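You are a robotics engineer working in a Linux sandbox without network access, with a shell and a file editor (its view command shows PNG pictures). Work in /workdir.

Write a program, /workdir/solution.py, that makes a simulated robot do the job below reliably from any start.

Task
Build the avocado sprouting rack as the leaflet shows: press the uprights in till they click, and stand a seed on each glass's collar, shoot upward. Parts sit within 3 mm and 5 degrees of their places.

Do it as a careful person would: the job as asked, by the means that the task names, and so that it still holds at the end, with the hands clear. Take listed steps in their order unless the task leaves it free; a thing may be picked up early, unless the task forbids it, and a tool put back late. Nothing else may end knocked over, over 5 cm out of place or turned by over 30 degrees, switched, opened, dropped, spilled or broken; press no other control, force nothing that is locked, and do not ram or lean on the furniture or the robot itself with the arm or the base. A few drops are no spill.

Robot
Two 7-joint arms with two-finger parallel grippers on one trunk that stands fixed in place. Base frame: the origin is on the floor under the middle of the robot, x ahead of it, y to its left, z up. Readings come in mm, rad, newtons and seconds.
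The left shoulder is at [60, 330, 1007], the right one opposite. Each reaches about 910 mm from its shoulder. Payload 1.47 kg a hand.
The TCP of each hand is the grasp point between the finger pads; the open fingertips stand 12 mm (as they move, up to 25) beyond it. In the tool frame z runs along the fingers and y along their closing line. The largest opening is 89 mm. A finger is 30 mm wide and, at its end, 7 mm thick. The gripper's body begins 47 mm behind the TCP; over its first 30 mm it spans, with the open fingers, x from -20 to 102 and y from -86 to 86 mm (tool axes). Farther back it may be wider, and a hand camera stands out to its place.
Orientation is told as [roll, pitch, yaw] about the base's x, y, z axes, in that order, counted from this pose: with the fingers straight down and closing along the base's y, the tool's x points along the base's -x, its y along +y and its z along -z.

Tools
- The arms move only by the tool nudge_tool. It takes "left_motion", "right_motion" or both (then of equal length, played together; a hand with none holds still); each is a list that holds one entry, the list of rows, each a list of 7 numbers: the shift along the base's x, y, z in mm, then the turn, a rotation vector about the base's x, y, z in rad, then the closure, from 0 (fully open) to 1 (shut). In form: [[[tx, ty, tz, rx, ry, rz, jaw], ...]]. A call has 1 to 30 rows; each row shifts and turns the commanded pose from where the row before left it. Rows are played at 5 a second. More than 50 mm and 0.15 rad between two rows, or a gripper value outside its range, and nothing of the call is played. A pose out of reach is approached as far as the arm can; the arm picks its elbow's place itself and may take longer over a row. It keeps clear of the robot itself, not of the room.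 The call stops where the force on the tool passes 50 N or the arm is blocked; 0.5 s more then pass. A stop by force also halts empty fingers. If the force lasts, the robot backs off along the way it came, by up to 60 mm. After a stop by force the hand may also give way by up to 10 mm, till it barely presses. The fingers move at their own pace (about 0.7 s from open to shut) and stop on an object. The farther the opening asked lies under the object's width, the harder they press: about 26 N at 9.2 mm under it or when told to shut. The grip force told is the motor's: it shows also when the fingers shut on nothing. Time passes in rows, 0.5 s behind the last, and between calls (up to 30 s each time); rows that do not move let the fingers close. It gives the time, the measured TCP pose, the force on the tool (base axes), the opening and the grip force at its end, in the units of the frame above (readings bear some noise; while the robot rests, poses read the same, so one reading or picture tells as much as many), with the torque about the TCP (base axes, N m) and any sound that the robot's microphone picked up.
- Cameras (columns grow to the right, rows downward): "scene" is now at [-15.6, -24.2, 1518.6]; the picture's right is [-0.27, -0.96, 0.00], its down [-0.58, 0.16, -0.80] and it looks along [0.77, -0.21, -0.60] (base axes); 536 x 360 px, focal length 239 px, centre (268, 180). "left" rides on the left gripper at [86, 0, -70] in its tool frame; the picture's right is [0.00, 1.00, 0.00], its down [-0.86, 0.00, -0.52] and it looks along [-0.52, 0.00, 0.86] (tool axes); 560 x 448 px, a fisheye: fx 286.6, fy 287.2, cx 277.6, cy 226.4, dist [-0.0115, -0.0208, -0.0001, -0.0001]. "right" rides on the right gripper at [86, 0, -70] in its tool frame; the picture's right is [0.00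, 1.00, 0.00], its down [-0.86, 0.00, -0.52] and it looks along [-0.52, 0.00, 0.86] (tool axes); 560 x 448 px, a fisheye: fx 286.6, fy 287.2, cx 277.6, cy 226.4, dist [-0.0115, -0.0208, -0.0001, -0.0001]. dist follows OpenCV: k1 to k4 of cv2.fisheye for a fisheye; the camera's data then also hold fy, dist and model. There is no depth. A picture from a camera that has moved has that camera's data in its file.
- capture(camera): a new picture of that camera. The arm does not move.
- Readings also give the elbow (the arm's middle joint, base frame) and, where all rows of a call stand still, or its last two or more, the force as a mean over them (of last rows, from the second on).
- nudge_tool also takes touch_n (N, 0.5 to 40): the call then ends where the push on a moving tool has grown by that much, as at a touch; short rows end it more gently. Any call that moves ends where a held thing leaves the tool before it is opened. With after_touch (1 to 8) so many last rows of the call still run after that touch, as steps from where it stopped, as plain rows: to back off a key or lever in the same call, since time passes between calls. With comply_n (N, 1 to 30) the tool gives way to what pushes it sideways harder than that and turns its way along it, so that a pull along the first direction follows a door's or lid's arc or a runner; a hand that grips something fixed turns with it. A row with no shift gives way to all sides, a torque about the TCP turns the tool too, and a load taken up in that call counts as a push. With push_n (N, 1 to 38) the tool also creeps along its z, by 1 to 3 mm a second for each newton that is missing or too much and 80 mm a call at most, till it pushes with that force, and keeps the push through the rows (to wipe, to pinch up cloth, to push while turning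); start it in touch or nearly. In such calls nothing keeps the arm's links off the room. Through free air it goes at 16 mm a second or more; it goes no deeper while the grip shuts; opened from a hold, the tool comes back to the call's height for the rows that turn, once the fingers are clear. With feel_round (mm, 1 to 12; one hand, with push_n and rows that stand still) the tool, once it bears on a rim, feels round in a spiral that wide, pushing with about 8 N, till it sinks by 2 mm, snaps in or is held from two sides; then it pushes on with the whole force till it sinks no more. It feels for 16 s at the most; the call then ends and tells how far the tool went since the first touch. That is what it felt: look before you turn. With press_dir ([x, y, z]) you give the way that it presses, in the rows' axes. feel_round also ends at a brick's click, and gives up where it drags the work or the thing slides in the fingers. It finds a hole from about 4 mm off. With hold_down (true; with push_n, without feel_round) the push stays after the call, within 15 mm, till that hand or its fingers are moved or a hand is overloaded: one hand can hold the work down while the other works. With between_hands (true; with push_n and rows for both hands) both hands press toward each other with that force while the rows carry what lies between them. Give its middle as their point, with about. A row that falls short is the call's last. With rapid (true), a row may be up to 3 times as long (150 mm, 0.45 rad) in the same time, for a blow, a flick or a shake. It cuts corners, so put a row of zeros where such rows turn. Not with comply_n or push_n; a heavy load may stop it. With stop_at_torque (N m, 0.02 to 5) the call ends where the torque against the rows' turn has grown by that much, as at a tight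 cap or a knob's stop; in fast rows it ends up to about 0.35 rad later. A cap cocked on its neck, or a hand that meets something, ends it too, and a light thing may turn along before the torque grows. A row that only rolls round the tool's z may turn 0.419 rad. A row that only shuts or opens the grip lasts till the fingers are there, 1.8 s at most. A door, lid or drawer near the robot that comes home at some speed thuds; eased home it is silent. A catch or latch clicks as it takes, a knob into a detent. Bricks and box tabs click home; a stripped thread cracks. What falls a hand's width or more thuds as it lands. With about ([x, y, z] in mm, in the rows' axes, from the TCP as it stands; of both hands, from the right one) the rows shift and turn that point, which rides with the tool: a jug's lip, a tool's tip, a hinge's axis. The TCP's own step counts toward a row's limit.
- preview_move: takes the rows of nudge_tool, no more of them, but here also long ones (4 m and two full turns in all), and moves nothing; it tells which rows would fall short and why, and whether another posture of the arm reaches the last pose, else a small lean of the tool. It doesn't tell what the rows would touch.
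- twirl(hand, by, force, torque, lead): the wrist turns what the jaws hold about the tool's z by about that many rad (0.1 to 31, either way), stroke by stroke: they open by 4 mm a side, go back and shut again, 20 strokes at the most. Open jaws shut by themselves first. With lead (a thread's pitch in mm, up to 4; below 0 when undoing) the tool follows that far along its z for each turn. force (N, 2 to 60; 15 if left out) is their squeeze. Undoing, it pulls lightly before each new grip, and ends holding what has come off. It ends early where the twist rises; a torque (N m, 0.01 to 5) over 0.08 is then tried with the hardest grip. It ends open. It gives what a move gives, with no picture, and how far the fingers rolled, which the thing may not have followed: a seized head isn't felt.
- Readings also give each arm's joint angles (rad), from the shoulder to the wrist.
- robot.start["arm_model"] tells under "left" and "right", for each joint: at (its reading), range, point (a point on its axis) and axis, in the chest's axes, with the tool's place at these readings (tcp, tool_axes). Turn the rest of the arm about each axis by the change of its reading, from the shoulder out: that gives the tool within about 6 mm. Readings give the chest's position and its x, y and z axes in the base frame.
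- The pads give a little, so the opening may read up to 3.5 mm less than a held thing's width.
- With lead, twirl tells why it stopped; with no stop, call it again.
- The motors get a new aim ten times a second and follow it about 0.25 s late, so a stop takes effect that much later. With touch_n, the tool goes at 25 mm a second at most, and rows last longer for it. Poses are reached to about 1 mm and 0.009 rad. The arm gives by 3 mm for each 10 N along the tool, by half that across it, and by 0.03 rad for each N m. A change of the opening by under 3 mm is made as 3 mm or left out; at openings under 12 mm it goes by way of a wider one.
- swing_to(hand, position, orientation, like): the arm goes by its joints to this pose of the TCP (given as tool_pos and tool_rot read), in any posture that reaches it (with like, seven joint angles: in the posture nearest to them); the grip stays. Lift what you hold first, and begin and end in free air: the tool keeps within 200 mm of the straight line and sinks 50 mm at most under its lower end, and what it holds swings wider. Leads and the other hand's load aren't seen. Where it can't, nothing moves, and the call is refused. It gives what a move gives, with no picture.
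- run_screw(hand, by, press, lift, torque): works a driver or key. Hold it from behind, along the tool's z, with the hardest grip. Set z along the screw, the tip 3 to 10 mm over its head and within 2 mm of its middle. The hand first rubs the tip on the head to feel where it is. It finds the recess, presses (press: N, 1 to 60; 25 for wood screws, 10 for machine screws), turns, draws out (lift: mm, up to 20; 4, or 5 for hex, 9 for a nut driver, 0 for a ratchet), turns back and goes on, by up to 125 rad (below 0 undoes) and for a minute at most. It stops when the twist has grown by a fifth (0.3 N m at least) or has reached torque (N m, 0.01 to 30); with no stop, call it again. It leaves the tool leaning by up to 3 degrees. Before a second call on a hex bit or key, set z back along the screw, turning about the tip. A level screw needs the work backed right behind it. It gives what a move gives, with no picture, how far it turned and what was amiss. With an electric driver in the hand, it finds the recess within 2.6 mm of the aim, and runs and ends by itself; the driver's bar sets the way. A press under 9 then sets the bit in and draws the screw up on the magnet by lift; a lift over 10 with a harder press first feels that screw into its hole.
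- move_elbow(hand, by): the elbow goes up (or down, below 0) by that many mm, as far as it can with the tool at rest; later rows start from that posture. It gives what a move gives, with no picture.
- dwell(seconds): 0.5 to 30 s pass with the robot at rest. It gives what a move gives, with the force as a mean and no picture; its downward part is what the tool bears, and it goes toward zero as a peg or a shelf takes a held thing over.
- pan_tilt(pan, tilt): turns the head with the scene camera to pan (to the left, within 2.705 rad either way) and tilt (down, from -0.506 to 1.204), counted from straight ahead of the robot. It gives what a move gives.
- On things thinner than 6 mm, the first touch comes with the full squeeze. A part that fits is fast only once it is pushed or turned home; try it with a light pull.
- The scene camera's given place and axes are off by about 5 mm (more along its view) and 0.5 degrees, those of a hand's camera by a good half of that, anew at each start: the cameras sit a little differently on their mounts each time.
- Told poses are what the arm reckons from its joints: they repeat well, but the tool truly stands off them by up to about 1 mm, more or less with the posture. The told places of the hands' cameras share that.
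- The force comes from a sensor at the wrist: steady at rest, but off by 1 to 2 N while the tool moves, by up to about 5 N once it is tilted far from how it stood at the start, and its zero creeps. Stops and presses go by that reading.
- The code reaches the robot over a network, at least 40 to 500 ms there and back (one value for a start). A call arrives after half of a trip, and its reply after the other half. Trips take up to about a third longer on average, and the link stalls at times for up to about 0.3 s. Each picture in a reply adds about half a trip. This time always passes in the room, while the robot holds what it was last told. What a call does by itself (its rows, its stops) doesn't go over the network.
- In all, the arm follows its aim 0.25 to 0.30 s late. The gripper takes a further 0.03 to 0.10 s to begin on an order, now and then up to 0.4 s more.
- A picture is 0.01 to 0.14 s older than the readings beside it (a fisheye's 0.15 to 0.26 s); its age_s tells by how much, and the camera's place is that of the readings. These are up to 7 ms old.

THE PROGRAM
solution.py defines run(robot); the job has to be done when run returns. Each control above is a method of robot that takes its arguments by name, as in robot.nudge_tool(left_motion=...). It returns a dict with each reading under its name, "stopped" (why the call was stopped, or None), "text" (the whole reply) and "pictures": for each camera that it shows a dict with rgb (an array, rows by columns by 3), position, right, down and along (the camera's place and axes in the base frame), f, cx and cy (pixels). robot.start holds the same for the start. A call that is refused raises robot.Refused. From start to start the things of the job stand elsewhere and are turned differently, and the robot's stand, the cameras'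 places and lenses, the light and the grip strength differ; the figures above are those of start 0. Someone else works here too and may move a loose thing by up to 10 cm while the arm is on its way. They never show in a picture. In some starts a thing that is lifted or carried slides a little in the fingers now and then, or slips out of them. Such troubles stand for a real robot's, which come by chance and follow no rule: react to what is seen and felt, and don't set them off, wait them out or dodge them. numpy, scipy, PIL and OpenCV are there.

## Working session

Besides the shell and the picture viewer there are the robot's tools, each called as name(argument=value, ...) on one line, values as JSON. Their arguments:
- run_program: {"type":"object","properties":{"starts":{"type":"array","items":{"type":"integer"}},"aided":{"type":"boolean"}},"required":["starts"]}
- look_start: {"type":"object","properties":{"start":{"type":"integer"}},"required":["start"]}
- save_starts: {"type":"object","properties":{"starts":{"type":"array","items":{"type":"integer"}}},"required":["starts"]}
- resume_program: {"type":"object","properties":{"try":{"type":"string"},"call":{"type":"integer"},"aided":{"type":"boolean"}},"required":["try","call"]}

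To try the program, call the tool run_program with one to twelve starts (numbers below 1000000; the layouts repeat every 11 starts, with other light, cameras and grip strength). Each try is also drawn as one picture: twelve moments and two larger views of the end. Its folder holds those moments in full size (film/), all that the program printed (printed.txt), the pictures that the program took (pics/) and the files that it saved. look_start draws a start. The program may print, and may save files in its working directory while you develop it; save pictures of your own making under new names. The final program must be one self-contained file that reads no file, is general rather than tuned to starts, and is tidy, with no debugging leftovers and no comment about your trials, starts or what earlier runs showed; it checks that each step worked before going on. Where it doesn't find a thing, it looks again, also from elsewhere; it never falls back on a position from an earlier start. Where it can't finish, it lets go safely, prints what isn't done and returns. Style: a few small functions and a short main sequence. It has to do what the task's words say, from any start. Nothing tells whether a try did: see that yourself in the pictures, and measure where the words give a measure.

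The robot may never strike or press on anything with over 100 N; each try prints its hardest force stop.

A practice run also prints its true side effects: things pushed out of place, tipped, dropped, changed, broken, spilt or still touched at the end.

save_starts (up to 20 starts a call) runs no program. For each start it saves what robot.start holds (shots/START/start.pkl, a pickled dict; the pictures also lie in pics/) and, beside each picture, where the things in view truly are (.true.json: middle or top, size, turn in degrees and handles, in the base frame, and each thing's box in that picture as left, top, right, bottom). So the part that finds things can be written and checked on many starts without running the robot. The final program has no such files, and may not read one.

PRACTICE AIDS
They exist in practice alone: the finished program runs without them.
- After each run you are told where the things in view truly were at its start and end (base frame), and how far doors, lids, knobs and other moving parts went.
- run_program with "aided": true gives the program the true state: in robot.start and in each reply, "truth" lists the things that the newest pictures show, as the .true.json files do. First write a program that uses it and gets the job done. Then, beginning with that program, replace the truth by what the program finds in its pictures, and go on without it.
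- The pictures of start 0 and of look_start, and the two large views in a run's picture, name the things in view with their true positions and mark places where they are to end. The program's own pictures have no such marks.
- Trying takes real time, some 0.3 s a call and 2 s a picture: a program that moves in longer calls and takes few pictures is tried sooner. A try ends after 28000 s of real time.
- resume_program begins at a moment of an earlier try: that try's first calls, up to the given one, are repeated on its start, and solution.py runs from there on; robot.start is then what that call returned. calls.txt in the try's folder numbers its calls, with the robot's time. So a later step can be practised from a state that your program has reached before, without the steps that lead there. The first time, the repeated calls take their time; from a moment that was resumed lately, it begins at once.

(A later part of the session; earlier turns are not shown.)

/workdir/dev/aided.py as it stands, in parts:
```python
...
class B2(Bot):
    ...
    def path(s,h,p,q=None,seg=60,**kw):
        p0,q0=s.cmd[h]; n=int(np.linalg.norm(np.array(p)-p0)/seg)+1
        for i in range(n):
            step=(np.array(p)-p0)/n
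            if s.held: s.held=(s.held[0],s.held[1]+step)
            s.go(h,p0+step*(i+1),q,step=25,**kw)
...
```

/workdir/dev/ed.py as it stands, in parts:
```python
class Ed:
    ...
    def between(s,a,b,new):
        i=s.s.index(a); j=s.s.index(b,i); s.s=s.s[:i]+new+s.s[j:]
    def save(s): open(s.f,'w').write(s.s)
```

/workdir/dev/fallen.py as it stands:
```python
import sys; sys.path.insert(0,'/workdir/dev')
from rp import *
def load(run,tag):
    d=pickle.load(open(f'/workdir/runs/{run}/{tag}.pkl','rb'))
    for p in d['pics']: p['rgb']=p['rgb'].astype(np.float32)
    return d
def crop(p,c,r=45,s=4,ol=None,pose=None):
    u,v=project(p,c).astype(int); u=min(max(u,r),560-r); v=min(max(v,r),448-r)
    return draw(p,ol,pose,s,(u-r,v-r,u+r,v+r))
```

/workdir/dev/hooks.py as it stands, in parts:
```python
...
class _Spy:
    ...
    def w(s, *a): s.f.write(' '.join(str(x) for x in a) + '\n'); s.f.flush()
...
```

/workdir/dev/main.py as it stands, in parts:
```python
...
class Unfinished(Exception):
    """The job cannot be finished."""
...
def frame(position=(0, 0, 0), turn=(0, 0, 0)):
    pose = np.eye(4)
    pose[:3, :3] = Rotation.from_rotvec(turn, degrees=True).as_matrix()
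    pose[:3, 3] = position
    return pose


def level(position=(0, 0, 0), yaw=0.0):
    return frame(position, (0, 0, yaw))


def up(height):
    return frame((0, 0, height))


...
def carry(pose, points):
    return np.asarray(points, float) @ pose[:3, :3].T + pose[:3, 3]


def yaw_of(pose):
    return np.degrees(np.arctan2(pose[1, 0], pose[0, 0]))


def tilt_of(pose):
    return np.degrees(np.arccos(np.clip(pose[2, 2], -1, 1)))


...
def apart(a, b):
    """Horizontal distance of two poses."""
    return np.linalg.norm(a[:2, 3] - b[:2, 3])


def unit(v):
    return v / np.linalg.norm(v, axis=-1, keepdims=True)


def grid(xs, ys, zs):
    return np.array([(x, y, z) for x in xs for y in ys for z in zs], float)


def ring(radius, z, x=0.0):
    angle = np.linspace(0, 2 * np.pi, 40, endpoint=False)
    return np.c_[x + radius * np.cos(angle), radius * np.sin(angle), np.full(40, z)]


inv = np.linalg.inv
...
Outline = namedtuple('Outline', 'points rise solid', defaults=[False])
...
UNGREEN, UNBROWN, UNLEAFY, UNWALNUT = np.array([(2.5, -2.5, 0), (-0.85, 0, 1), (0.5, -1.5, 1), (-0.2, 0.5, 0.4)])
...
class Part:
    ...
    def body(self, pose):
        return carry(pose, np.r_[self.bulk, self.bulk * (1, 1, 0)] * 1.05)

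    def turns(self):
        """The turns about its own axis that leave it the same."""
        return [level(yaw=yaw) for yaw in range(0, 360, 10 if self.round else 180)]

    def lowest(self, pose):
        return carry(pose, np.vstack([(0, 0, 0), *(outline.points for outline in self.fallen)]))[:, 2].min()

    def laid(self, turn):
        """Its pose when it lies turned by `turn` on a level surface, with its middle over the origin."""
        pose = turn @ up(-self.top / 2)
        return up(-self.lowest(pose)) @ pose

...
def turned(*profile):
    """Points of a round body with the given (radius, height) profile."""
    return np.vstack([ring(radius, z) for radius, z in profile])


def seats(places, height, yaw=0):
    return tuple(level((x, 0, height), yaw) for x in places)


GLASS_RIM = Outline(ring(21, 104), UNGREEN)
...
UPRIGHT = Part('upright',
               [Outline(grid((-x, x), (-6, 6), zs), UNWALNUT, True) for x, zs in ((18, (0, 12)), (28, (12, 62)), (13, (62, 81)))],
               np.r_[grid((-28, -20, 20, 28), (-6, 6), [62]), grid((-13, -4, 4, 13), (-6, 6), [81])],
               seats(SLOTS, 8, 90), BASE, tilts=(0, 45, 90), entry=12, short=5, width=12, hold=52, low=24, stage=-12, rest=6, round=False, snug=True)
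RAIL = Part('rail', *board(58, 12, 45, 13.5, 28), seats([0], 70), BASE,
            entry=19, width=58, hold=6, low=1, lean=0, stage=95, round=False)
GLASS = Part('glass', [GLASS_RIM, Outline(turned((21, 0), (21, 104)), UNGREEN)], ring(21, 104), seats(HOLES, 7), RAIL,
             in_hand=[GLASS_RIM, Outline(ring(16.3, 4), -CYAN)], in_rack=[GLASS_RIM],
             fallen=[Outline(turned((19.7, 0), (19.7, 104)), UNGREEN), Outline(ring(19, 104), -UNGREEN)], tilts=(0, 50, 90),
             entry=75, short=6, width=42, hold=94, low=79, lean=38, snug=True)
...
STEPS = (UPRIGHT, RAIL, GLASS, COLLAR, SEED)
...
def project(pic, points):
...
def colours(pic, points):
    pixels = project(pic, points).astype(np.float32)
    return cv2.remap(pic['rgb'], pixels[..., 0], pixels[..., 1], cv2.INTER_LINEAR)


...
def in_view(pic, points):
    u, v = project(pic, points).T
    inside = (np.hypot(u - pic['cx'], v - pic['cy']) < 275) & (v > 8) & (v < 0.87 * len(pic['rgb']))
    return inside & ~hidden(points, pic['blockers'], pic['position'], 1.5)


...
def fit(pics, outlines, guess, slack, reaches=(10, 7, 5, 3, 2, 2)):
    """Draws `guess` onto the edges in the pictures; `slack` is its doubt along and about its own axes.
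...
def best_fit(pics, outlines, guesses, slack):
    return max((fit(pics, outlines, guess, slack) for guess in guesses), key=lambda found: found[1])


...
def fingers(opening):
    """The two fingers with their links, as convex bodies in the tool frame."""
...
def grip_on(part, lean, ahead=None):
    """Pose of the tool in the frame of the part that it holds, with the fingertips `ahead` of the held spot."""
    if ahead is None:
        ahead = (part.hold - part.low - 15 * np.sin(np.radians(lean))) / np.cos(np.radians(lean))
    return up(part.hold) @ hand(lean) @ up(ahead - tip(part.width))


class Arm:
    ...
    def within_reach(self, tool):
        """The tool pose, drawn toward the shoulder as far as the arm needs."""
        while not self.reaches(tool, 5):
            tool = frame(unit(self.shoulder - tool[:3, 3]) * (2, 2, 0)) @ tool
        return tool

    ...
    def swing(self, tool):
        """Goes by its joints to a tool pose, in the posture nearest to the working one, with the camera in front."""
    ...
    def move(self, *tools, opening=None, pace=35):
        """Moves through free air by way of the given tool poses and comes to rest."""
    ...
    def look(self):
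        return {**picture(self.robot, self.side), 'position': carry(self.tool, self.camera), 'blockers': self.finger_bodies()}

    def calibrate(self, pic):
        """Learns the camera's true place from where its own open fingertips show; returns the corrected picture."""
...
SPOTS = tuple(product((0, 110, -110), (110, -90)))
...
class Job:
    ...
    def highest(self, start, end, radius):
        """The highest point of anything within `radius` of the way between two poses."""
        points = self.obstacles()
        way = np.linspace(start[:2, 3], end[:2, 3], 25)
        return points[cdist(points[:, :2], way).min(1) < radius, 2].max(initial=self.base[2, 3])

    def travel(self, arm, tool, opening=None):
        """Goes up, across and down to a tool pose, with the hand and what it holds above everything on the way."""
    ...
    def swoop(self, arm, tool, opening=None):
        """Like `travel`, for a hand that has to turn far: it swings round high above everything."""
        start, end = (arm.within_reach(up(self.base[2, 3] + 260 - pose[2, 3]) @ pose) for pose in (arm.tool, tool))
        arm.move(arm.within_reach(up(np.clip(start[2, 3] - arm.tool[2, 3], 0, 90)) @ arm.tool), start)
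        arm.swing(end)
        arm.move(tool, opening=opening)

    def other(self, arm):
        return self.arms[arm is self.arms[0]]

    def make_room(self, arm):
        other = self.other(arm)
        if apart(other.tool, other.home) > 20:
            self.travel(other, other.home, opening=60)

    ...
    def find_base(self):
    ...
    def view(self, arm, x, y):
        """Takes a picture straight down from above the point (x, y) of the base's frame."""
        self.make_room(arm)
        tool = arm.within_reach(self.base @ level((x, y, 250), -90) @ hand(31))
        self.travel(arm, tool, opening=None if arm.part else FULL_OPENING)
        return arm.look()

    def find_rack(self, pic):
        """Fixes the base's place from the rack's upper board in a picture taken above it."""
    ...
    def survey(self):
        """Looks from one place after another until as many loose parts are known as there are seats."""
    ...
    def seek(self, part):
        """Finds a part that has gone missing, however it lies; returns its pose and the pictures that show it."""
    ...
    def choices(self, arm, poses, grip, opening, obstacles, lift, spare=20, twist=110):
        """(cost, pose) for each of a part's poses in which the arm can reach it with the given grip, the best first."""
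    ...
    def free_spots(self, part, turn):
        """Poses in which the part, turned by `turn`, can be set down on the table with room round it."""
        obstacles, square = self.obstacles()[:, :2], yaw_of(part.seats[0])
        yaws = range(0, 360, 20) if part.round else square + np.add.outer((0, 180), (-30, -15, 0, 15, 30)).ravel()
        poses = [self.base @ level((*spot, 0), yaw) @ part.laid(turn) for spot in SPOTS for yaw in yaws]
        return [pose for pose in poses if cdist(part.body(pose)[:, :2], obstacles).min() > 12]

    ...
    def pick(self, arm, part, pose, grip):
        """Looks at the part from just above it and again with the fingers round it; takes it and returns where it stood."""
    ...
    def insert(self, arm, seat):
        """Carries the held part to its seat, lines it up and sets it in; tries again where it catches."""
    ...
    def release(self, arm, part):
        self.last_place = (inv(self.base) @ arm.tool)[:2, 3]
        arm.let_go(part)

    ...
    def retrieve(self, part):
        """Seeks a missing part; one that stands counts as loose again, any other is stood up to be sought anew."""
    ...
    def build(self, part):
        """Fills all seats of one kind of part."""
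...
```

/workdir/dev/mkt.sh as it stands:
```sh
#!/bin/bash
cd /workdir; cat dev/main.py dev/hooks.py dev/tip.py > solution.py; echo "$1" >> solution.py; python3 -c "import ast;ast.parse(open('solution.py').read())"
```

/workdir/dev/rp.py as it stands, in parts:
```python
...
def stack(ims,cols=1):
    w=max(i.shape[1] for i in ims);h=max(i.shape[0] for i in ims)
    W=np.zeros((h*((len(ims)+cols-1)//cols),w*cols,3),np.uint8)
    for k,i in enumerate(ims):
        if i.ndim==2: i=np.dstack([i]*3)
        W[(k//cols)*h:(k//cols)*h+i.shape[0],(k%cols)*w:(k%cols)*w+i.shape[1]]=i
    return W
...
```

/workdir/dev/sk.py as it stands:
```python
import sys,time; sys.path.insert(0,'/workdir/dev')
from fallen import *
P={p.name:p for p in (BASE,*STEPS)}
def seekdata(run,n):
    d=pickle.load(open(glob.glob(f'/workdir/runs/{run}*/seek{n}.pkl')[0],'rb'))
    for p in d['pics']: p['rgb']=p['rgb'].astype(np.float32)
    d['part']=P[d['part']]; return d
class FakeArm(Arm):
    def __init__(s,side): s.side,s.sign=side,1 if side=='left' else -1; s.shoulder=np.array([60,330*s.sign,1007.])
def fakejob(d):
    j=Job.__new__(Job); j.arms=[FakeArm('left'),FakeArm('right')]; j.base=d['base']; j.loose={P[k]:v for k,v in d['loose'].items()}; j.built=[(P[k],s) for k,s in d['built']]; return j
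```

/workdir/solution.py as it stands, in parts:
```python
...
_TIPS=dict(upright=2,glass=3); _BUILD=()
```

```bash
cd /workdir; grep -E "^  \." runs/027*/log.txt | grep -E " l n" | awk '{print $1,$0}' | sed -E 's/^(\S+) .*-> (\[[^]]*\]).* j(\[[^]]*\]).*/\1 \2 \3/' | awk '{n=substr($1,2)+0; if(n<=173) print}' | cut -c1-100 | tail -42; python3 - <<'E'
import pickle,numpy as np
np.set_printoptions(suppress=True,precision=2)
S=pickle.load(open('/workdir/shots/0/start.pkl','rb')); m=S['arm_model']['left']
import sys; sys.path.insert(0,'/workdir/dev'); from kin import *
p,R,pts=fk('left',np.zeros(7)); print(p,R,np.array(pts))
p,R,pts=fk('left',[0,0,0,1.9,0,1.3,0]); print(p,np.array(pts)); print(m['range'])
E
```

```text
.5 [688.7, -41.6, 1006.4] [0.232, 0.684, 0.604, 1.223, -0.848, 1.028, 1.056]
.7 [399.1, 469.9, 1020.7] [-0.503, -0.513, 0.061, 2.409, 0.119, 1.086, -0.49]
.11 [658.4, 191.3, 1003.1] [-0.286, 0.171, 0.571, 1.951, -0.466, 0.571, 0.634]
.13 [398.9, 469.4, 1019.6] [-0.525, -0.513, 0.08, 2.412, 0.129, 1.086, -0.499]
.17 [605.1, 68.3, 1003.4] [-0.394, 0.251, 0.99, 1.911, -0.763, 0.759, 1.065]
.19 [398.9, 469.8, 1020.3] [-0.574, -0.513, 0.119, 2.407, 0.155, 1.093, -0.525]
.80 [669.9, 244.0, 895.3] [-0.002, 0.309, 0.113, 2.215, -0.187, -0.075, 0.113]
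.82 [670.7, 243.2, 889.5] [-0.042, 0.326, 0.154, 2.215, -0.185, -0.091, 0.098]
.83 [670.9, 243.3, 860.9] [0.016, 0.394, 0.091, 2.215, -0.183, -0.164, 0.101]
.85 [670.7, 243.8, 860.6] [0.021, 0.396, 0.082, 2.22, -0.182, -0.18, 0.101]
.86 [645.3, 39.8, 904.7] [0.028, 0.436, 0.431, 2.122, -0.049, -0.168, -0.243]
.87 [645.4, 39.8, 905.0] [0.028, 0.436, 0.431, 2.122, -0.049, -0.168, -0.243]
.88 [645.8, 40.6, 949.6] [-0.056, 0.347, 0.52, 2.105, -0.04, -0.058, -0.236]
.90 [639.3, -40.3, 1003.7] [0.899, 0.454, -0.311, 1.531, -0.286, 0.768, 0.862]
.92 [631.4, 119.0, 1003.4] [0.761, 0.15, -0.374, 1.955, -0.33, 0.583, 0.696]
.94 [545.1, 34.7, 1003.4] [0.913, 0.042, -0.281, 2.053, -0.525, 0.682, 1.033]
.96 [399.1, 470.0, 1020.3] [0.588, -0.777, -0.784, 2.372, -0.538, 1.232, 0.072]
.104 [664.0, 102.0, 1003.2] [0.974, 0.305, -0.623, 1.813, -0.106, 0.586, 0.545]
.106 [655.7, 261.8, 1003.4] [0.778, 0.108, -0.663, 2.049, -0.065, 0.471, 0.239]
.108 [569.5, 178.1, 1003.6] [0.887, -0.131, -0.541, 2.243, -0.503, 0.562, 0.754]
.110 [400.6, 470.2, 1019.5] [0.623, -0.799, -0.803, 2.374, -0.571, 1.239, 0.098]
.118 [784.3, -2.7, 1002.5] [0.712, 1.025, -0.606, 0.675, 0.272, 1.042, 0.468]
.120 [812.6, 139.6, 1003.0] [0.63, 0.829, -0.613, 1.058, 0.346, 0.84, 0.192]
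.122 [726.2, 55.2, 1003.4] [0.958, 0.635, -0.707, 1.403, 0.215, 0.745, 0.391]
.124 [400.1, 469.8, 1019.6] [0.682, -0.85, -0.833, 2.37, -0.62, 1.272, 0.143]
.132 [736.3, 246.3, 1003.4] [0.915, 0.539, -0.935, 1.656, 0.532, 0.654, -0.133]
.134 [727.9, 406.0, 1003.5] [0.628, 0.464, -0.878, 1.71, 0.644, 0.646, -0.468]
.136 [642.2, 321.2, 1003.7] [1.311, 0.11, -1.307, 2.115, 0.143, 0.461, -0.026]
.138 [400.2, 470.0, 1020.3] [0.691, -0.852, -0.836, 2.365, -0.627, 1.281, 0.148]
.173 [751.5, 248.5, 895.0] [2.637, -0.651, -2.506, 1.782, -1.054, 0.215, 0.693]
[ -40.94  329.9  1889.33] [[-1. -0.  0.]
 [ 0. -1. -0.]
 [ 0. -0.  1.]] [[  60.    330.   1007.  ]
 [  60.    330.   1007.  ]
 [  60.02  329.99 1299.96]
 [ 112.54  330.05 1300.04]
 [  35.07  329.93 1642.51]
 [  35.07  329.93 1642.51]
 [ -40.93  329.94 1739.53]]
[ 523.13  329.9  1011.8 ] [[  60.    330.   1007.  ]
 [  60.    330.   1007.  ]
 [  60.02  329.99 1299.96]
 [ 112.54  330.05 1300.04]
 [ 461.65  329.92 1262.64]
 [ 461.65  329.92 1262.64]
 [ 531.87  329.93 1161.35]]
[[-3.05433, 3.05433], [-2.02458, 2.05949], [-3.05433, 3.05433], [-0.05236, 3.15905], [-3.05433, 3.05433], [-1.65806, 3.10669], [-3.05433, 3.05433]]
```

```bash
cd /workdir; cat > /tmp/c4.py <<'E'
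import sys; sys.path.insert(0,'/workdir/dev')
from sk import *
ims=[]
for n in (144,171,255,276):
    d=seekdata('027',n); part=d['part']; c=carry(d['pose'],(0,0,52))
    ims+=[crop(p,c,62,3) for p in d['pics']]
    for P_ in (d['pose'],d['pose']@up(104)@frame(turn=(180,0,0))):
        print(n,round(tilt_of(P_)),[round(fit(d['pics'],[o],P_,[.01]*6,[2])[1],2) for o in part.fallen], project(d['pics'][0],carry(P_,(0,0,104)))-project(d['pics'][0],c))
save(stack(ims,3))
E
python3 /tmp/c4.py
```

```text
144 1 [np.float64(0.64), np.float64(0.27)] [16.3  8.4]
144 179 [np.float64(0.64), np.float64(0.09)] [-11.6  -6. ]
171 179 [np.float64(0.79), np.float64(0.14)] [-3.9 11.1]
171 1 [np.float64(0.79), np.float64(0.09)] [  5.4 -15.2]
255 69 [np.float64(0.97), np.float64(0.26)] [-1.9 44. ]
255 111 [np.float64(0.98), np.float64(0.09)] [  2.3 -37.5]
276 89 [np.float64(0.87), np.float64(0.21)] [ 1.  46.6]
276 91 [np.float64(0.88), np.float64(0.09)] [  0.4 -46.6]
```

View /workdir/pics/a.png

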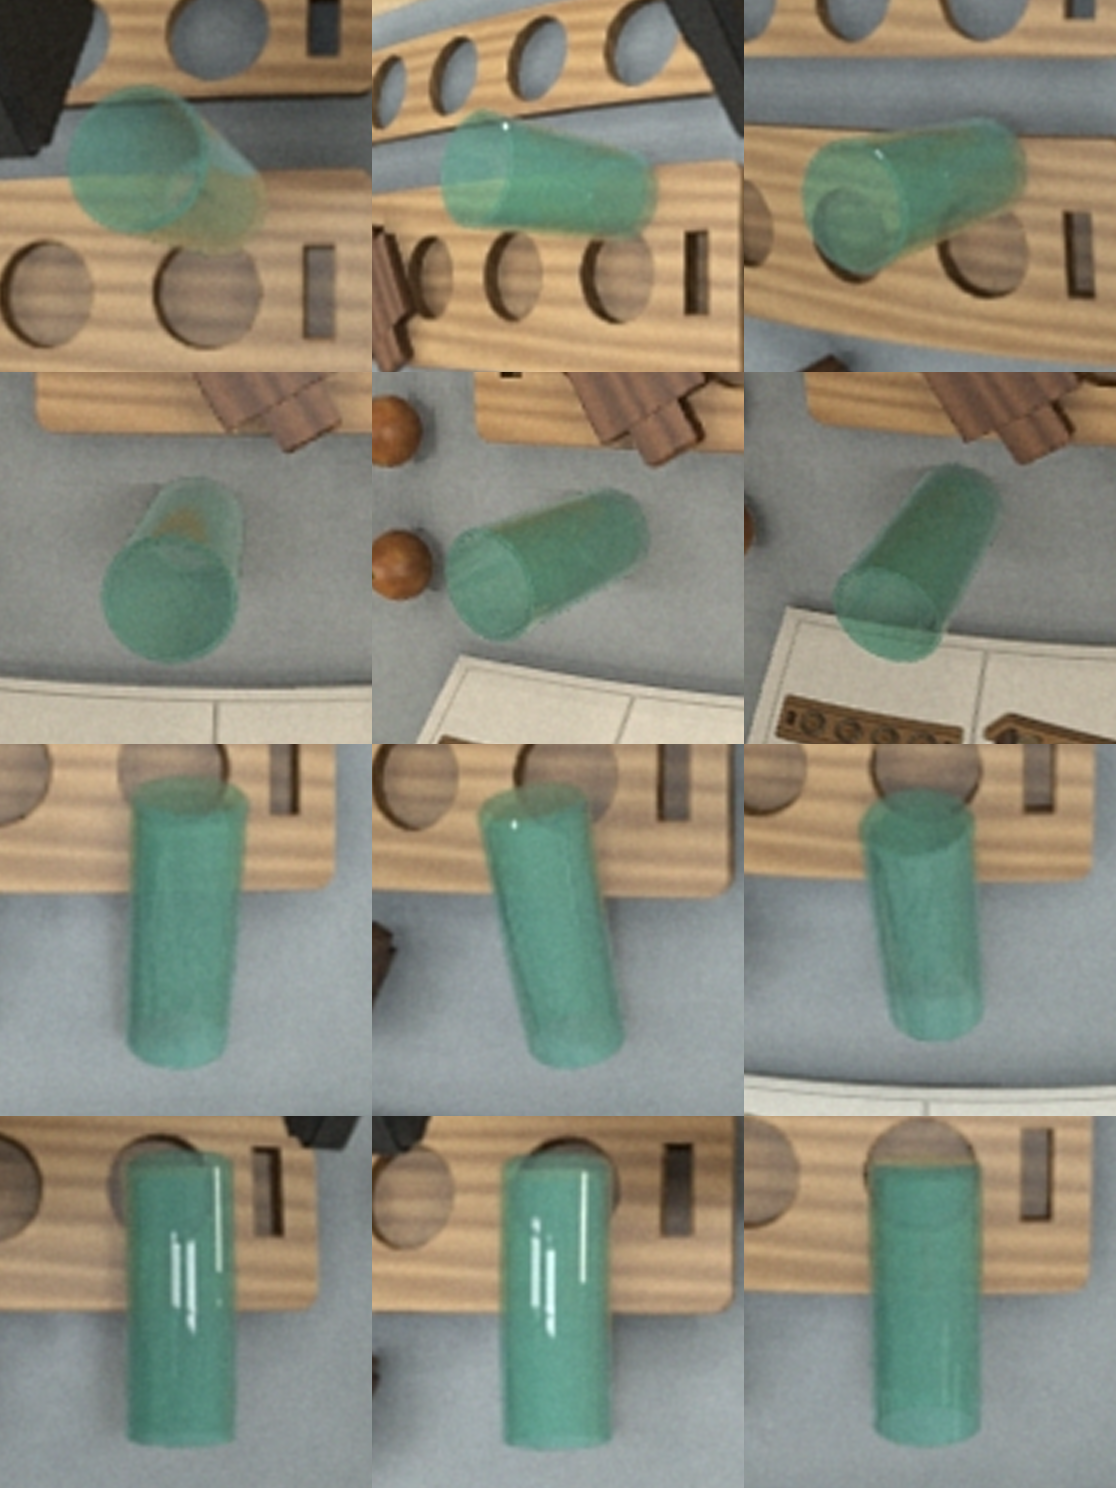

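```bash
cd /workdir; cat > /tmp/c6.py <<'E'
import sys; sys.path.insert(0,'/workdir/dev')
from sk import *
FL=up(104)@frame(turn=(180,0,0))
cases=[]
for run,n,flip in (('026',118,0),('027',144,0),('027',171,1),('027',255,1),('027',276,1)):
    d=seekdata(run,n); cases.append((f'{run}/{n}',d['pics'],d['pose']@FL if flip else d['pose']))
    for q in d['loose']['glass'][:1]: cases.append(('  stand',d['pics'],q))
for r in ('023_start11','023_start13'):
    d=load(r,'after_upright')
    for t in d['truth']:
        if t['name']=='sprouting glass' and t['tilt']>45:
            c=np.array(t['centre'],float); pics=d['pics'][:2]
            Q,sh=best_fit(pics,GLASS.fallen,[frame(c)@level(yaw=y)@frame(turn=(t['tilt'],0,0))@up(-52) for y in range(0,360,8)],(2,2,2,3,3,.01))
            if Q[1,2]<0: Q=Q@FL
            cases.append((r,pics,Q))
def green(pic,pts):
    c=colours(pic,pts[None])[0]; return np.median((c[:,1]-c[:,0])/(c[:,1]+c[:,0]+20))
disc=np.vstack([ring(r,0) for r in (4,8,12)])
def pale(pic,Q,z,back):
    a,b=carry(Q@up(z),disc),carry(Q@up(z-back),disc)
    return green(pic,b)-green(pic,a), abs(unit(a.mean(0)-pic['position'])@Q[:3,2])*(in_view(pic,a).mean()>0.8)
np.set_printoptions(precision=2)
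for name,pics,Q in cases:
    m=np.array([pale(p,Q,103,28) for p in pics]); f=np.array([pale(p,Q@FL,103,28) for p in pics])
    print(f'{name:12} tilt {tilt_of(Q):3.0f} mouth',m[:,0],'open',m[:,1],'foot',f[:,0],'open',f[:,1])
E
python3 /tmp/c6.py
```

```text
026/118      tilt  81 mouth [0.05 0.1  0.05] open [0.37 0.   0.  ] foot [0.03 0.05 0.03] open [0.59 0.29 0.31]
  stand      tilt   0 mouth [-0.    0.01  0.03] open [0.61 0.82 0.66] foot [0.01 0.01 0.01] open [0.73 0.89 0.77]
027/144      tilt   1 mouth [-0.02  0.04  0.03] open [0.93 0.68 0.81] foot [0.04 0.03 0.02] open [0.97 0.81 0.89]
  stand      tilt   0 mouth [-0.01  0.    0.01] open [0.94 0.9  0.84] foot [0.01 0.01 0.01] open [0.97 0.94 0.91]
027/171      tilt   1 mouth [-0.    0.02  0.02] open [0.94 0.77 0.77] foot [0.04 0.01 0.01] open [0.97 0.86 0.86]
  stand      tilt   0 mouth [0.01 0.01 0.03] open [0.61 0.82 0.66] foot [0.02 0.   0.01] open [0.73 0.9  0.78]
027/255      tilt 111 mouth [0.03 0.03 0.01] open [0.6  0.56 0.76] foot [ 0.11  0.13 -0.  ] open [0.35 0.32 0.61]
  stand      tilt   0 mouth [ 0.01 -0.    0.  ] open [0.8  0.99 0.89] foot [0.01 0.   0.01] open [0.88 1.   0.94]
027/276      tilt  91 mouth [0.02 0.03 0.03] open [0.16 0.16 0.42] foot [0.07 0.07 0.19] open [0.16 0.16 0.13]
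  stand      tilt   0 mouth [ 0.03 -0.01  0.  ] open [0.75 0.96 0.88] foot [0.   0.01 0.01] open [0.85 0.98 0.93]
023_start11  tilt  85 mouth [0.05 0.  ] open [0.01 0.  ] foot [0.03 0.28] open [0.3  0.76]
023_start13  tilt  99 mouth [0.05 0.  ] open [0.55 0.  ] foot [0.05 0.  ] open [0.32 0.  ]
```

```bash
cd /workdir; cat > /tmp/c7.py <<'E'
import sys; sys.path.insert(0,'/workdir/dev')
from sk import *
ims=[]
for run in ('026','027'):
    R=Run(run)
    for i,f in enumerate(R.fits):
        if f['who']=='stand_up' and len(f['outlines'][0][0])==80 and abs(f['outlines'][0][0][:,2].max()-104)<1:
            p=R.pics(i)[0]; print(run,p['call'],round(tilt_of(f['guess'])),f['result'][1]); ims.append(crop(p,carry(f['guess'],(0,0,75)),100,2))
save(stack(ims,3))
E
python3 /tmp/c7.py
```

```text
026 122 81 0.5853246044342644
027 148 1 0.3730703631935734
027 259 69 0.5725679339189254
```

View /workdir/pics/a.png

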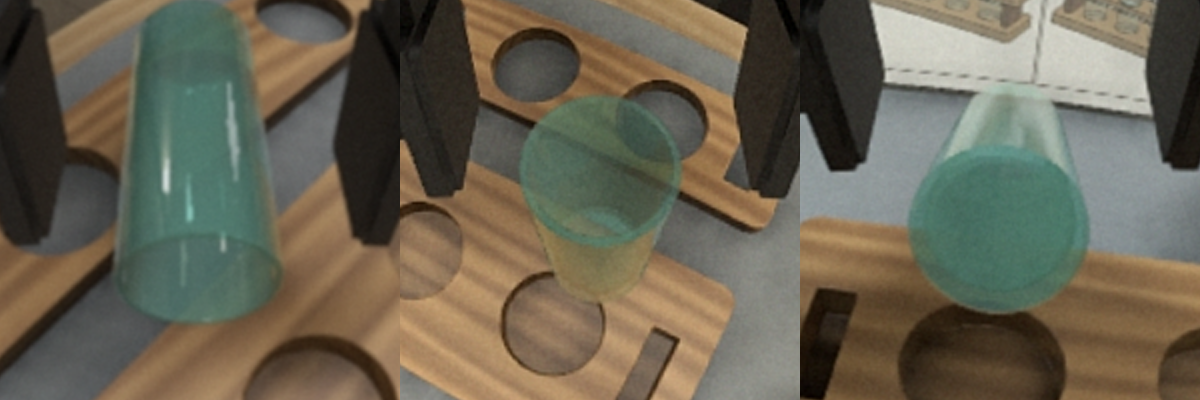

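```bash
cd /workdir; cat > /tmp/c7.py <<'E'
import sys; sys.path.insert(0,'/workdir/dev')
from sk import *
W=[Outline(turned((19.7, 0), (19.7, 104)), UNGREEN)]
for run in ('026','027','022_start0','022_start10','022_start7','021_start8'):
    R=Run(run); k=0
    for i,f in enumerate(R.fits):
        if f['who'] in('stand_up','pick') and abs(f['outlines'][0][0][:,2].max()-104)<1:
            k+=1
            if f['who']=='pick' and k%4!=1: continue
            p=R.pics(i); Q,sh=fit(p,[GLASS_RIM],f['guess'],(2,2,2,2,2,.01))
            def green(r): c=colours(p[0],carry(Q,ring(r,104))[None])[0]; return (c[:,1]-c[:,0])/(c[:,1]+c[:,0]+20)
            print(run,f['who'],round(tilt_of(Q)),f'{sh:.2f}',[float(round(fit(p,[Outline(ring(r,104),-UNGREEN)],Q,(1,1,1,1,1,.01),(3,2,2))[1],2)) for r in (17,17.5,18,18.5,19)], [float(round(np.median(green(r)),2)) for r in (5,10,15,17,19,20)])
E
python3 /tmp/c7.py
```

```text
026 pick 0 0.86 [0.32, 0.31, 0.36, 0.49, 0.42] [0.10000000149011612, 0.11999999731779099, 0.10999999940395355, 0.10999999940395355, 0.11999999731779099, 0.10999999940395355]
026 stand_up 80 0.66 [0.22, 0.22, 0.22, 0.26, 0.24] [0.14000000059604645, 0.12999999523162842, 0.11999999731779099, 0.11999999731779099, 0.10000000149011612, 0.05000000074505806]
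026 pick 0 0.92 [0.26, 0.27, 0.35, 0.49, 0.51] [0.10999999940395355, 0.11999999731779099, 0.10999999940395355, 0.10999999940395355, 0.11999999731779099, 0.11999999731779099]
027 pick 0 0.90 [0.23, 0.28, 0.4, 0.53, 0.53] [0.10999999940395355, 0.11999999731779099, 0.12999999523162842, 0.14000000059604645, 0.14000000059604645, 0.14000000059604645]
027 stand_up 1 1.00 [0.39, 0.45, 0.58, 0.71, 0.66] [0.07999999821186066, 0.07999999821186066, 0.07999999821186066, 0.07999999821186066, 0.10000000149011612, 0.10000000149011612]
027 pick 0 1.00 [0.25, 0.22, 0.28, 0.57, 0.6] [0.11999999731779099, 0.14000000059604645, 0.12999999523162842, 0.12999999523162842, 0.14000000059604645, 0.14000000059604645]
027 stand_up 69 1.00 [0.1, 0.1, 0.1, 0.09, 0.09] [0.1899999976158142, 0.1899999976158142, 0.1899999976158142, 0.17000000178813934, 0.17000000178813934, 0.14000000059604645]
022_start0 pick 0 0.91 [0.21, 0.27, 0.32, 0.62, 0.65] [0.12999999523162842, 0.15000000596046448, 0.15000000596046448, 0.15000000596046448, 0.15000000596046448, 0.15000000596046448]
022_start0 pick 0 0.85 [0.14, 0.17, 0.27, 0.52, 0.52] [0.12999999523162842, 0.14000000059604645, 0.15000000596046448, 0.15000000596046448, 0.15000000596046448, 0.15000000596046448]
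022_start10 pick 0 0.93 [0.35, 0.31, 0.32, 0.49, 0.45] [0.09000000357627869, 0.10999999940395355, 0.10999999940395355, 0.10000000149011612, 0.10999999940395355, 0.10999999940395355]
022_start10 pick 0 0.93 [0.28, 0.29, 0.35, 0.46, 0.39] [0.07999999821186066, 0.10000000149011612, 0.10999999940395355, 0.10000000149011612, 0.10999999940395355, 0.10000000149011612]
022_start10 pick 0 0.86 [0.3, 0.23, 0.27, 0.44, 0.4] [0.09000000357627869, 0.10999999940395355, 0.10999999940395355, 0.10999999940395355, 0.10999999940395355, 0.10000000149011612]
022_start7 pick 0 1.00 [0.24, 0.31, 0.31, 0.37, 0.33] [0.07000000029802322, 0.09000000357627869, 0.07999999821186066, 0.07999999821186066, 0.10000000149011612, 0.09000000357627869]
022_start7 pick 0 0.96 [0.12, 0.21, 0.19, 0.27, 0.2] [0.07000000029802322, 0.09000000357627869, 0.10000000149011612, 0.10000000149011612, 0.10000000149011612, 0.09000000357627869]
021_start8 pick 0 0.91 [0.32, 0.28, 0.33, 0.56, 0.58] [0.11999999731779099, 0.12999999523162842, 0.11999999731779099, 0.11999999731779099, 0.12999999523162842, 0.12999999523162842]
021_start8 pick 0 0.87 [0.17, 0.22, 0.22, 0.4, 0.42] [0.11999999731779099, 0.12999999523162842, 0.12999999523162842, 0.12999999523162842, 0.14000000059604645, 0.12999999523162842]
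```

```bash
cd /workdir; python3 - <<'E'
import sys; sys.path.insert(0,'/workdir/dev'); from ed import Ed
e=Ed()
e.rep("fallen=[Outline(turned((19.7, 0), (19.7, 104)), UNGREEN), Outline(ring(19, 104), -UNGREEN)]","fallen=[Outline(turned((19.7, 0), (19.7, 104)), UNGREEN)]")
e.rep('''        pose, share = best_fit(pics, outlines, [pose, pose @ frame(turn=(180, 0, 0))], slack / 5)
''','''        either_way = [fit(pics, outlines, guess, slack / 5) for guess in (pose, pose @ frame(turn=(180, 0, 0)))]
        pose, share = max(either_way, key=lambda found: found[1] + 0.03 * found[0][2, 2])
''')
e.rep('''        arm.swing(end)
''','''        arm.swing(arm.home)
        arm.swing(end)
''')
e.between("    def make_room(self, arm):","    # -- finding things",'''    def park(self, arm):
        """Brings the arm home, out of the way, and unwinds its joints."""
        if apart(arm.tool, arm.home) > 20:
            with suppress(Trouble):
                self.travel(arm, arm.home, opening=60)
            arm.swing(arm.home)

''')
e.s=e.s.replace("self.make_room(arm)","self.park(self.other(arm))").replace("job.make_room(arm)","job.park(arm)")
e.rep("SPOTS = tuple(product((0, 110, -110), (110, -90)))","SPOTS = np.r_[grid((0, 110, -110), (110, -90), [0]), grid((0, 70, -70), [0], [20])]")
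e.between("    def free_spots(","    # -- handling a part",'''    def free_spots(self, part, turn, yaws):
        """Poses in which the part, turned by `turn` and then by one of `yaws`, can be set down with room round it."""
        obstacles = self.obstacles()
        poses = [self.base @ level(spot, yaw) @ part.laid(turn) for spot in SPOTS for yaw in yaws]
        return [pose for pose in poses
                if cdist(part.body(pose)[:, :2], obstacles[obstacles[:, 2] > part.lowest(pose) + 3, :2]).min() > 12]

    def plan_rescue(self, part, pose, sideways):
        """Chooses the arm, the grip and the spot for standing a part up or, at a cost, for laying it down better."""
        square = yaw_of(part.seats[0]) + np.array([-30, -15, 0, 15, 30, 150, 165, 180, 195, 210])
        goals = [(0, self.free_spots(part, up(0), range(0, 360, 20) if part.round else square))]
        if tilt_of(pose) > 45:
            goals += [(60, self.free_spots(part, frame(turn=(0, 90, 0)) @ inv(sideways), (20, 40, 140, 160)))]
        plans, obstacles, pads = [], self.obstacles(), np.vstack(fingers(part.width))
        for arm, lean, ahead in product(self.arms, range(-130, 131, 5), (14, 10, 6, 2, -2)):
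            grip = sideways @ grip_on(part, lean, ahead)

            def best(poses, opening):
                clear = [p for p in poses if carry(p @ grip, pads)[:, 2].min() > part.lowest(p) + 1.5]
                return self.choices(arm, clear, grip, opening, obstacles, 40, spare=10, twist=155)[:1]

            for take in best(pose @ part.turns(), part.width + 18):
                for extra, spots in goals:
                    for put in best(spots, part.width + 10):
                        cost = take[0] + put[0] + extra + 0.1 * abs(lean - 20 - tilt_of(pose) / 2) - ahead + 0.03 * put[1][0, 3]
                        plans.append((cost, arm, grip, take[1], put[1]))
        if not plans:
            raise Unfinished(f'a fallen {part.name} is out of reach')
        return min(plans, key=lambda plan: plan[0])[1:]

''')
e.save()
E
cat > dev/cover.py <<'E'
import sys; sys.path.insert(0,'/workdir/dev')
from sk import *
from dataclasses import replace
d=seekdata('026',36)
def scene(part):
    j=fakejob(d); k=STEPS.index(part)
    for p in STEPS[:k]: j.loose[p]=[]; j.built+=[(p,s) for s in p.seats]
    j.loose[part]=j.loose[part][1:]; return j
def plan(j,part,pose):
    sideways=level(yaw=90 if part is UPRIGHT else 0); held=replace(part,width=56,hold=45) if part is UPRIGHT else part
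    try: return j.plan_rescue(held,pose,sideways)
    except Unfinished: return None
def lean(T): return round(np.degrees(np.arctan2(T[2,0],-T[2,2])))
for name in sys.argv[1:]:
    part=P[name]; j=scene(part); tilt={'seed':105,'collar':50}.get(name,90); t0=time.time()
    places={'upright':[(0,110,12),(0,0,20),(-100,0,20),(220,30,0),(0,-75,0)],'glass':[(0,120,0),(240,100,0),(250,-70,0),(0,-105,0)],'seed':[(0,110,0),(-220,100,0),(-230,-48,0),(-100,-90,0),(-300,-116,0)],'collar':[(0,110,0),(-235,110,0),(-100,-90,0)]}[name]
    for pl in places:
        out=[]
        for yaw in range(0,360,30):
            pose=j.base@level(pl,yaw+90+90)@part.laid(frame(turn=(tilt,0,0))); r=plan(j,part,pose); s='--'
            if r is not None:
                s=f'{r[0].side[0]}{lean(r[1])}'
                if tilt_of(r[3])>10:
                    r2=plan(j,part,r[3]); s+='>'+('--' if r2 is None else 'lie' if tilt_of(r2[3])>10 else f'{lean(r2[1])}')
                else: r2=r
                if r2 is not None and tilt_of(r2[3])<10:
                    old=j.loose[part]; j.loose[part]=[r2[3]]
                    if any(j.plan(part,s_) is None for s_ in (part.seats[0],part.seats[-1])): s+='!'
                    j.loose[part]=old
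            out.append(s)
        print(name,carry(j.base,pl).round(),' '.join(f'{o:9}' for o in out),round(time.time()-t0),flush=True)
E
(timeout 560 python3 dev/cover.py upright glass > /tmp/cov1.txt 2>&1 &  timeout 560 python3 dev/cover.py seed collar > /tmp/cov2.txt 2>&1; wait); echo "top direction 0,30,..."; cat /tmp/cov1.txt /tmp/cov2.txt
```

```text
top direction 0,30,...
upright [593. -65. 766.] l70       l70       l70       l80       r70       r70       r70       r70       r70       r70       r70       r70       3
upright [703. -64. 774.] l70       --        r70       r70       r80       r90       r90       r90       r90       l70       r70       r70       5
upright [ 704. -164.  774.] --        --        r70       r70       r70       r80       r85       r85       r80       r70       r70       r70       7
upright [672. 155. 754.] r70       l80       l80       l70       l80       l80       l80       l85       l75       l70       l70       --        8
upright [778. -64. 754.] --        --        r70       --        --        --        r105>70   r105>70   r110>70   --        --        r70       10
glass [583. -65. 754.] l75       l75       l75       l85       l90       l95       r90       r95       r90       r75       r75       r75       39
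glass [602. 175. 754.] r75       l75       l75       l90       l85       l95       l80       l85       l85       l85       l75       r65       72
glass [772. 186. 754.] l-75      l70       l75       l95       l95       l105>75   l110>75   l95       l90       l95       l85       l-20      99
glass [808. -64. 754.] r-30      r-65      r-50      r80       r-75      r110>75   r125>75   r125>75   r110>75   l-55      l-50      l-65      129
seed [593. -65. 754.] l65       l65       l65       r65       r70       r65       l100>65   r100>65   r70       r65       r65       r65       37
seed [ 605. -285.  754.] r-40      r65       r65       r65       r65       r65       r70       r65       r65       r65       r65       r65       67
seed [ 753. -294.  754.] r-35      r-40      r65       r65       r70       r95>65    r100>65   r100>65   r100>65   r65       r65       r65       105
seed [ 794. -164.  754.] r-40      r-35      r65       r65       r80>65    r100>65   r110>65   r120>60   r100>65   r80>65    r65       r65       145
seed [ 821. -364.  754.] r-40      r65       r65       r65       r100>65   r105>65   r130>65   r110>65   r100>65   r65       r65       r65       183
collar [593. -65. 754.] r15       r15       r15       l45       l45       l60       r60       r60       r45       r45       l15       l15       63
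collar [ 595. -300.  754.] r5        r5        r45       r45       r45       r45       r45       r45       r45       r45       l5        l5        116
collar [ 794. -164.  754.] r-35      r-35      r-20      r20       r35       r65       r60       r60       r45       r65       l20       r-35      152
```

```bash
cd /workdir; python3 - <<'E'
import sys; sys.path.insert(0,'/workdir/dev'); from ed import Ed
e=Ed()
e.rep("twist=155","twist=180")
e.rep('''            self.swoop(arm, arm.home)
''','''            self.swoop(arm, arm.home)
        if tilt_of(spot) < 1:
            self.loose[part].append(spot)
''')
e.rep('''        pose, pics = self.seek(part)
''','''        pose, pics = self.seek(part)
        for arm in self.arms:
            self.park(arm)
''')
e.rep('''                print(f'Trying again: {trouble}.')
''','''                print(f'Trying again: {trouble}.')
                for arm in self.arms:
                    self.park(arm)
''')
e.rep('''        arm.swing(arm.home)
        arm.swing(end)
        arm.move(tool, opening=opening)
''','''        arm.swing(arm.home)
        if tool is not arm.home:
            arm.swing(end)
            arm.move(tool, opening=opening)
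''')
e.save()
E
cat > dev/tip.py <<'E'

def _test(robot):
    job = Job(robot); rng = np.random.default_rng(int(robot.start['right_tool_pos'][0] * 10)); ends = []
    for arm in job.arms: arm.swing(arm.home)
    job.find_base()
    for arm in job.arms: job.find_rack(arm.calibrate(job.view(arm, 40 * arm.sign, 20)))
    job.survey()
    def tip_over(part):
        index, arm, grip, pose, goal = job.plan(part, job.open[part][0]); job.park(job.other(arm))
        job.travel(arm, up(part.top - part.low + 10) @ pose @ grip, opening=part.width + 18); del job.loose[part][index]
        try:
            pose = job.pick(arm, part, pose, grip); was = (inv(job.base) @ pose)[:2, 3]
            xy = was if rng.random() < 0.4 and part is not UPRIGHT else (rng.uniform(-30, 150) * np.sign(was[0]), rng.uniform(0, 110) if part in (UPRIGHT, RAIL) else rng.uniform(85, 110))
            to = job.base @ level((*xy, 0), yaw_of(pose) - yaw_of(job.base) + rng.uniform(-30, 30))
            h = job.highest(to, to, part.radius + 10) - to[2, 3] + 20
            turn = (rng.choice([-1, 1]) * rng.uniform(30, 42), rng.uniform(-5, 25), 0) if part is not RAIL else (0, 0, 0)
            job.travel(arm, arm.within_reach(to @ up(h + part.top / 2) @ frame(turn=turn) @ up(-part.top / 2) @ arm.grip))
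        finally:
            job.release(arm, part); robot.dwell(seconds=2); job.park(arm)
    su = job.stand_up
    def both_ends(part, pose, *a):
        if part is GLASS and tilt_of(pose) > 45 and _ENDS:
            for q in (pose, pose @ up(104) @ frame(turn=(180, 0, 0))):
                try:
                    arm, grip, q, spot = job.plan_rescue(part, q, up(0)); job.swoop(arm, up(40) @ q @ grip, opening=60)
                    p = arm.look(); ends.append(dict(pic={**p, 'rgb': p['rgb'].astype(np.uint8)}, pose=q)); job.swoop(arm, arm.home)
                except (Trouble, Unfinished) as t: print('ends', t); job.park(arm)
            _pk.dump(ends, open('ends.pkl', 'wb'))
        return su(part, pose, *a)
    job.stand_up = both_ends
    for part in STEPS:
        for k in range(_TIPS.get(part.name, 0)):
            robot.w('#### TIP', part.name, robot.n)
            try: tip_over(part)
            except Trouble as t: print('tip:', t)
            for _ in range(4):
                if len(job.loose[part]) == len(job.open[part]): break
                try: job.retrieve(part)
                except Trouble as t: print('T:', t); [job.park(a) for a in job.arms]
                except Unfinished as t: print('U:', t); return
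            else: print('gave up', part.name); return
        if part.name in _BUILD: job.build(part)
E
dev/mkt.sh "_TIPS=dict(upright=1,glass=3); _BUILD=('upright','rail'); _ENDS=1"
```

```text
(no output)
```

run_program(starts=[13,14], aided=true)

```text
start 13: the program ran to its end; ended at 1981 s after 480 calls; force stops 0; side effects: sr glass3 broken; picture: runs/028_start13/film.png
truly, at the start (base frame, mm): rack base middle [695.0, -7.0, 764.0], turned -90.0 degrees; sprouting glass middle [691.0, 233.0, 806.0], turned -90.0 degrees; sprouting glass middle [691.0, 313.0, 806.0], turned -90.0 degrees; sprouting glass middle [771.0, 233.0, 806.0], turned -90.0 degrees; sprouting glass middle [771.0, 313.0, 806.0], turned -90.0 degrees; rack rail middle [585.0, -6.0, 760.0], turned -90.0 degrees; seed collar middle [585.0, -241.0, 763.0], turned -90.0 degrees; sprouted seed middle [741.0, -242.0, 785.0], turned -90.0 degrees; seed collar middle [584.0, -326.0, 763.0], turned -90.0 degrees; sprouted seed middle [741.0, -312.0, 785.0], turned -40.0 degrees; seed collar middle [667.0, -242.0, 763.0], turned -90.0 degrees; sprouted seed middle [809.0, -242.0, 785.0], turned 10.0 degrees; seed collar middle [666.0, -327.0, 763.0], turned -90.0 degrees; sprouted seed middle [809.0, -312.0, 785.0], turned 60.0 degrees; rack upright middle [594.0, 306.0, 800.0], turned -90.0 degrees; rack upright middle [594.0, 242.0, 800.0], turned -90.0 degrees
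truly, at the end (base frame, mm): rack base middle [695.0, -7.0, 764.0], turned -90.0 degrees; sprouting glass middle [691.0, 233.0, 806.0], turned -90.0 degrees; sprouting glass middle [691.0, 313.0, 806.0], turned -90.0 degrees; sprouting glass middle [771.0, 233.0, 806.0], turned -90.0 degrees; sprouting glass middle [-8349.0, 6783.0, -59981.0], turned 145.0 degrees; rack rail middle [696.0, -7.0, 830.0], turned -90.0 degrees; seed collar middle [585.0, -241.0, 763.0], turned -90.0 degrees; sprouted seed middle [741.0, -242.0, 785.0], turned -90.0 degrees; seed collar middle [584.0, -326.0, 763.0], turned -90.0 degrees; sprouted seed middle [741.0, -312.0, 785.0], turned -40.0 degrees; seed collar middle [667.0, -242.0, 763.0], turned -90.0 degrees; sprouted seed middle [809.0, -242.0, 785.0], turned 10.0 degrees; seed collar middle [666.0, -327.0, 763.0], turned -90.0 degrees; sprouted seed middle [809.0, -312.0, 785.0], turned 60.0 degrees; rack upright middle [695.0, -157.0, 803.0], turned -90.0 degrees; rack upright middle [696.0, 143.0, 803.0], turned -90.0 degrees
[231] T: the glass is not where it was seen
[306] T: the glass is not in the fingers
[374] ends the left arm was kept from its aim
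[380] ends the left arm was kept from its aim
[389] T: the left arm was kept from its aim
[480] T: the glass is not in the fingers
[480] gave up glass

start 14: the program ran to its end; ended at 462 s after 100 calls; force stops 0; side effects: none; picture: runs/028_start14/film.png
truly, at the start (base frame, mm): rack base middle [703.0, -35.0, 764.0], turned -88.0 degrees; sprouting glass middle [688.0, 204.0, 806.0], turned -88.0 degrees; sprouting glass middle [684.0, 284.0, 806.0], turned -88.0 degrees; sprouting glass middle [768.0, 208.0, 806.0], turned -88.0 degrees; sprouting glass middle [764.0, 288.0, 806.0], turned -88.0 degrees; rack rail middle [593.0, -40.0, 760.0], turned -88.0 degrees; seed collar middle [603.0, -275.0, 763.0], turned -88.0 degrees; sprouted seed middle [759.0, -268.0, 785.0], turned -88.0 degrees; seed collar middle [607.0, -360.0, 763.0], turned -88.0 degrees; sprouted seed middle [762.0, -338.0, 785.0], turned -38.0 degrees; seed collar middle [685.0, -271.0, 763.0], turned -88.0 degrees; sprouted seed middle [827.0, -265.0, 785.0], turned 12.0 degrees; seed collar middle [689.0, -356.0, 763.0], turned -88.0 degrees; sprouted seed middle [830.0, -335.0, 785.0], turned 62.0 degrees; rack upright middle [588.0, 272.0, 800.0], turned -88.0 degrees; rack upright middle [590.0, 208.0, 800.0], turned -88.0 degrees
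truly, at the end (base frame, mm): rack base middle [703.0, -35.0, 764.0], turned -88.0 degrees; sprouting glass middle [688.0, 204.0, 806.0], turned -88.0 degrees; sprouting glass middle [684.0, 284.0, 806.0], turned -88.0 degrees; sprouting glass middle [768.0, 208.0, 806.0], turned -88.0 degrees; sprouting glass middle [764.0, 288.0, 806.0], turned -88.0 degrees; rack rail middle [593.0, -40.0, 760.0], turned -88.0 degrees; seed collar middle [603.0, -275.0, 763.0], turned -88.0 degrees; sprouted seed middle [759.0, -268.0, 785.0], turned -88.0 degrees; seed collar middle [607.0, -360.0, 763.0], turned -88.0 degrees; sprouted seed middle [762.0, -338.0, 785.0], turned -38.0 degrees; seed collar middle [685.0, -271.0, 763.0], turned -88.0 degrees; sprouted seed middle [827.0, -265.0, 785.0], turned 12.0 degrees; seed collar middle [689.0, -356.0, 763.0], turned -88.0 degrees; sprouted seed middle [830.0, -335.0, 785.0], turned 62.0 degrees; rack upright middle [588.0, 272.0, 800.0], turned -88.0 degrees; rack upright middle [667.0, 59.0, 780.0], turned 5.0 degrees
[100] U: a fallen upright is out of reach
```

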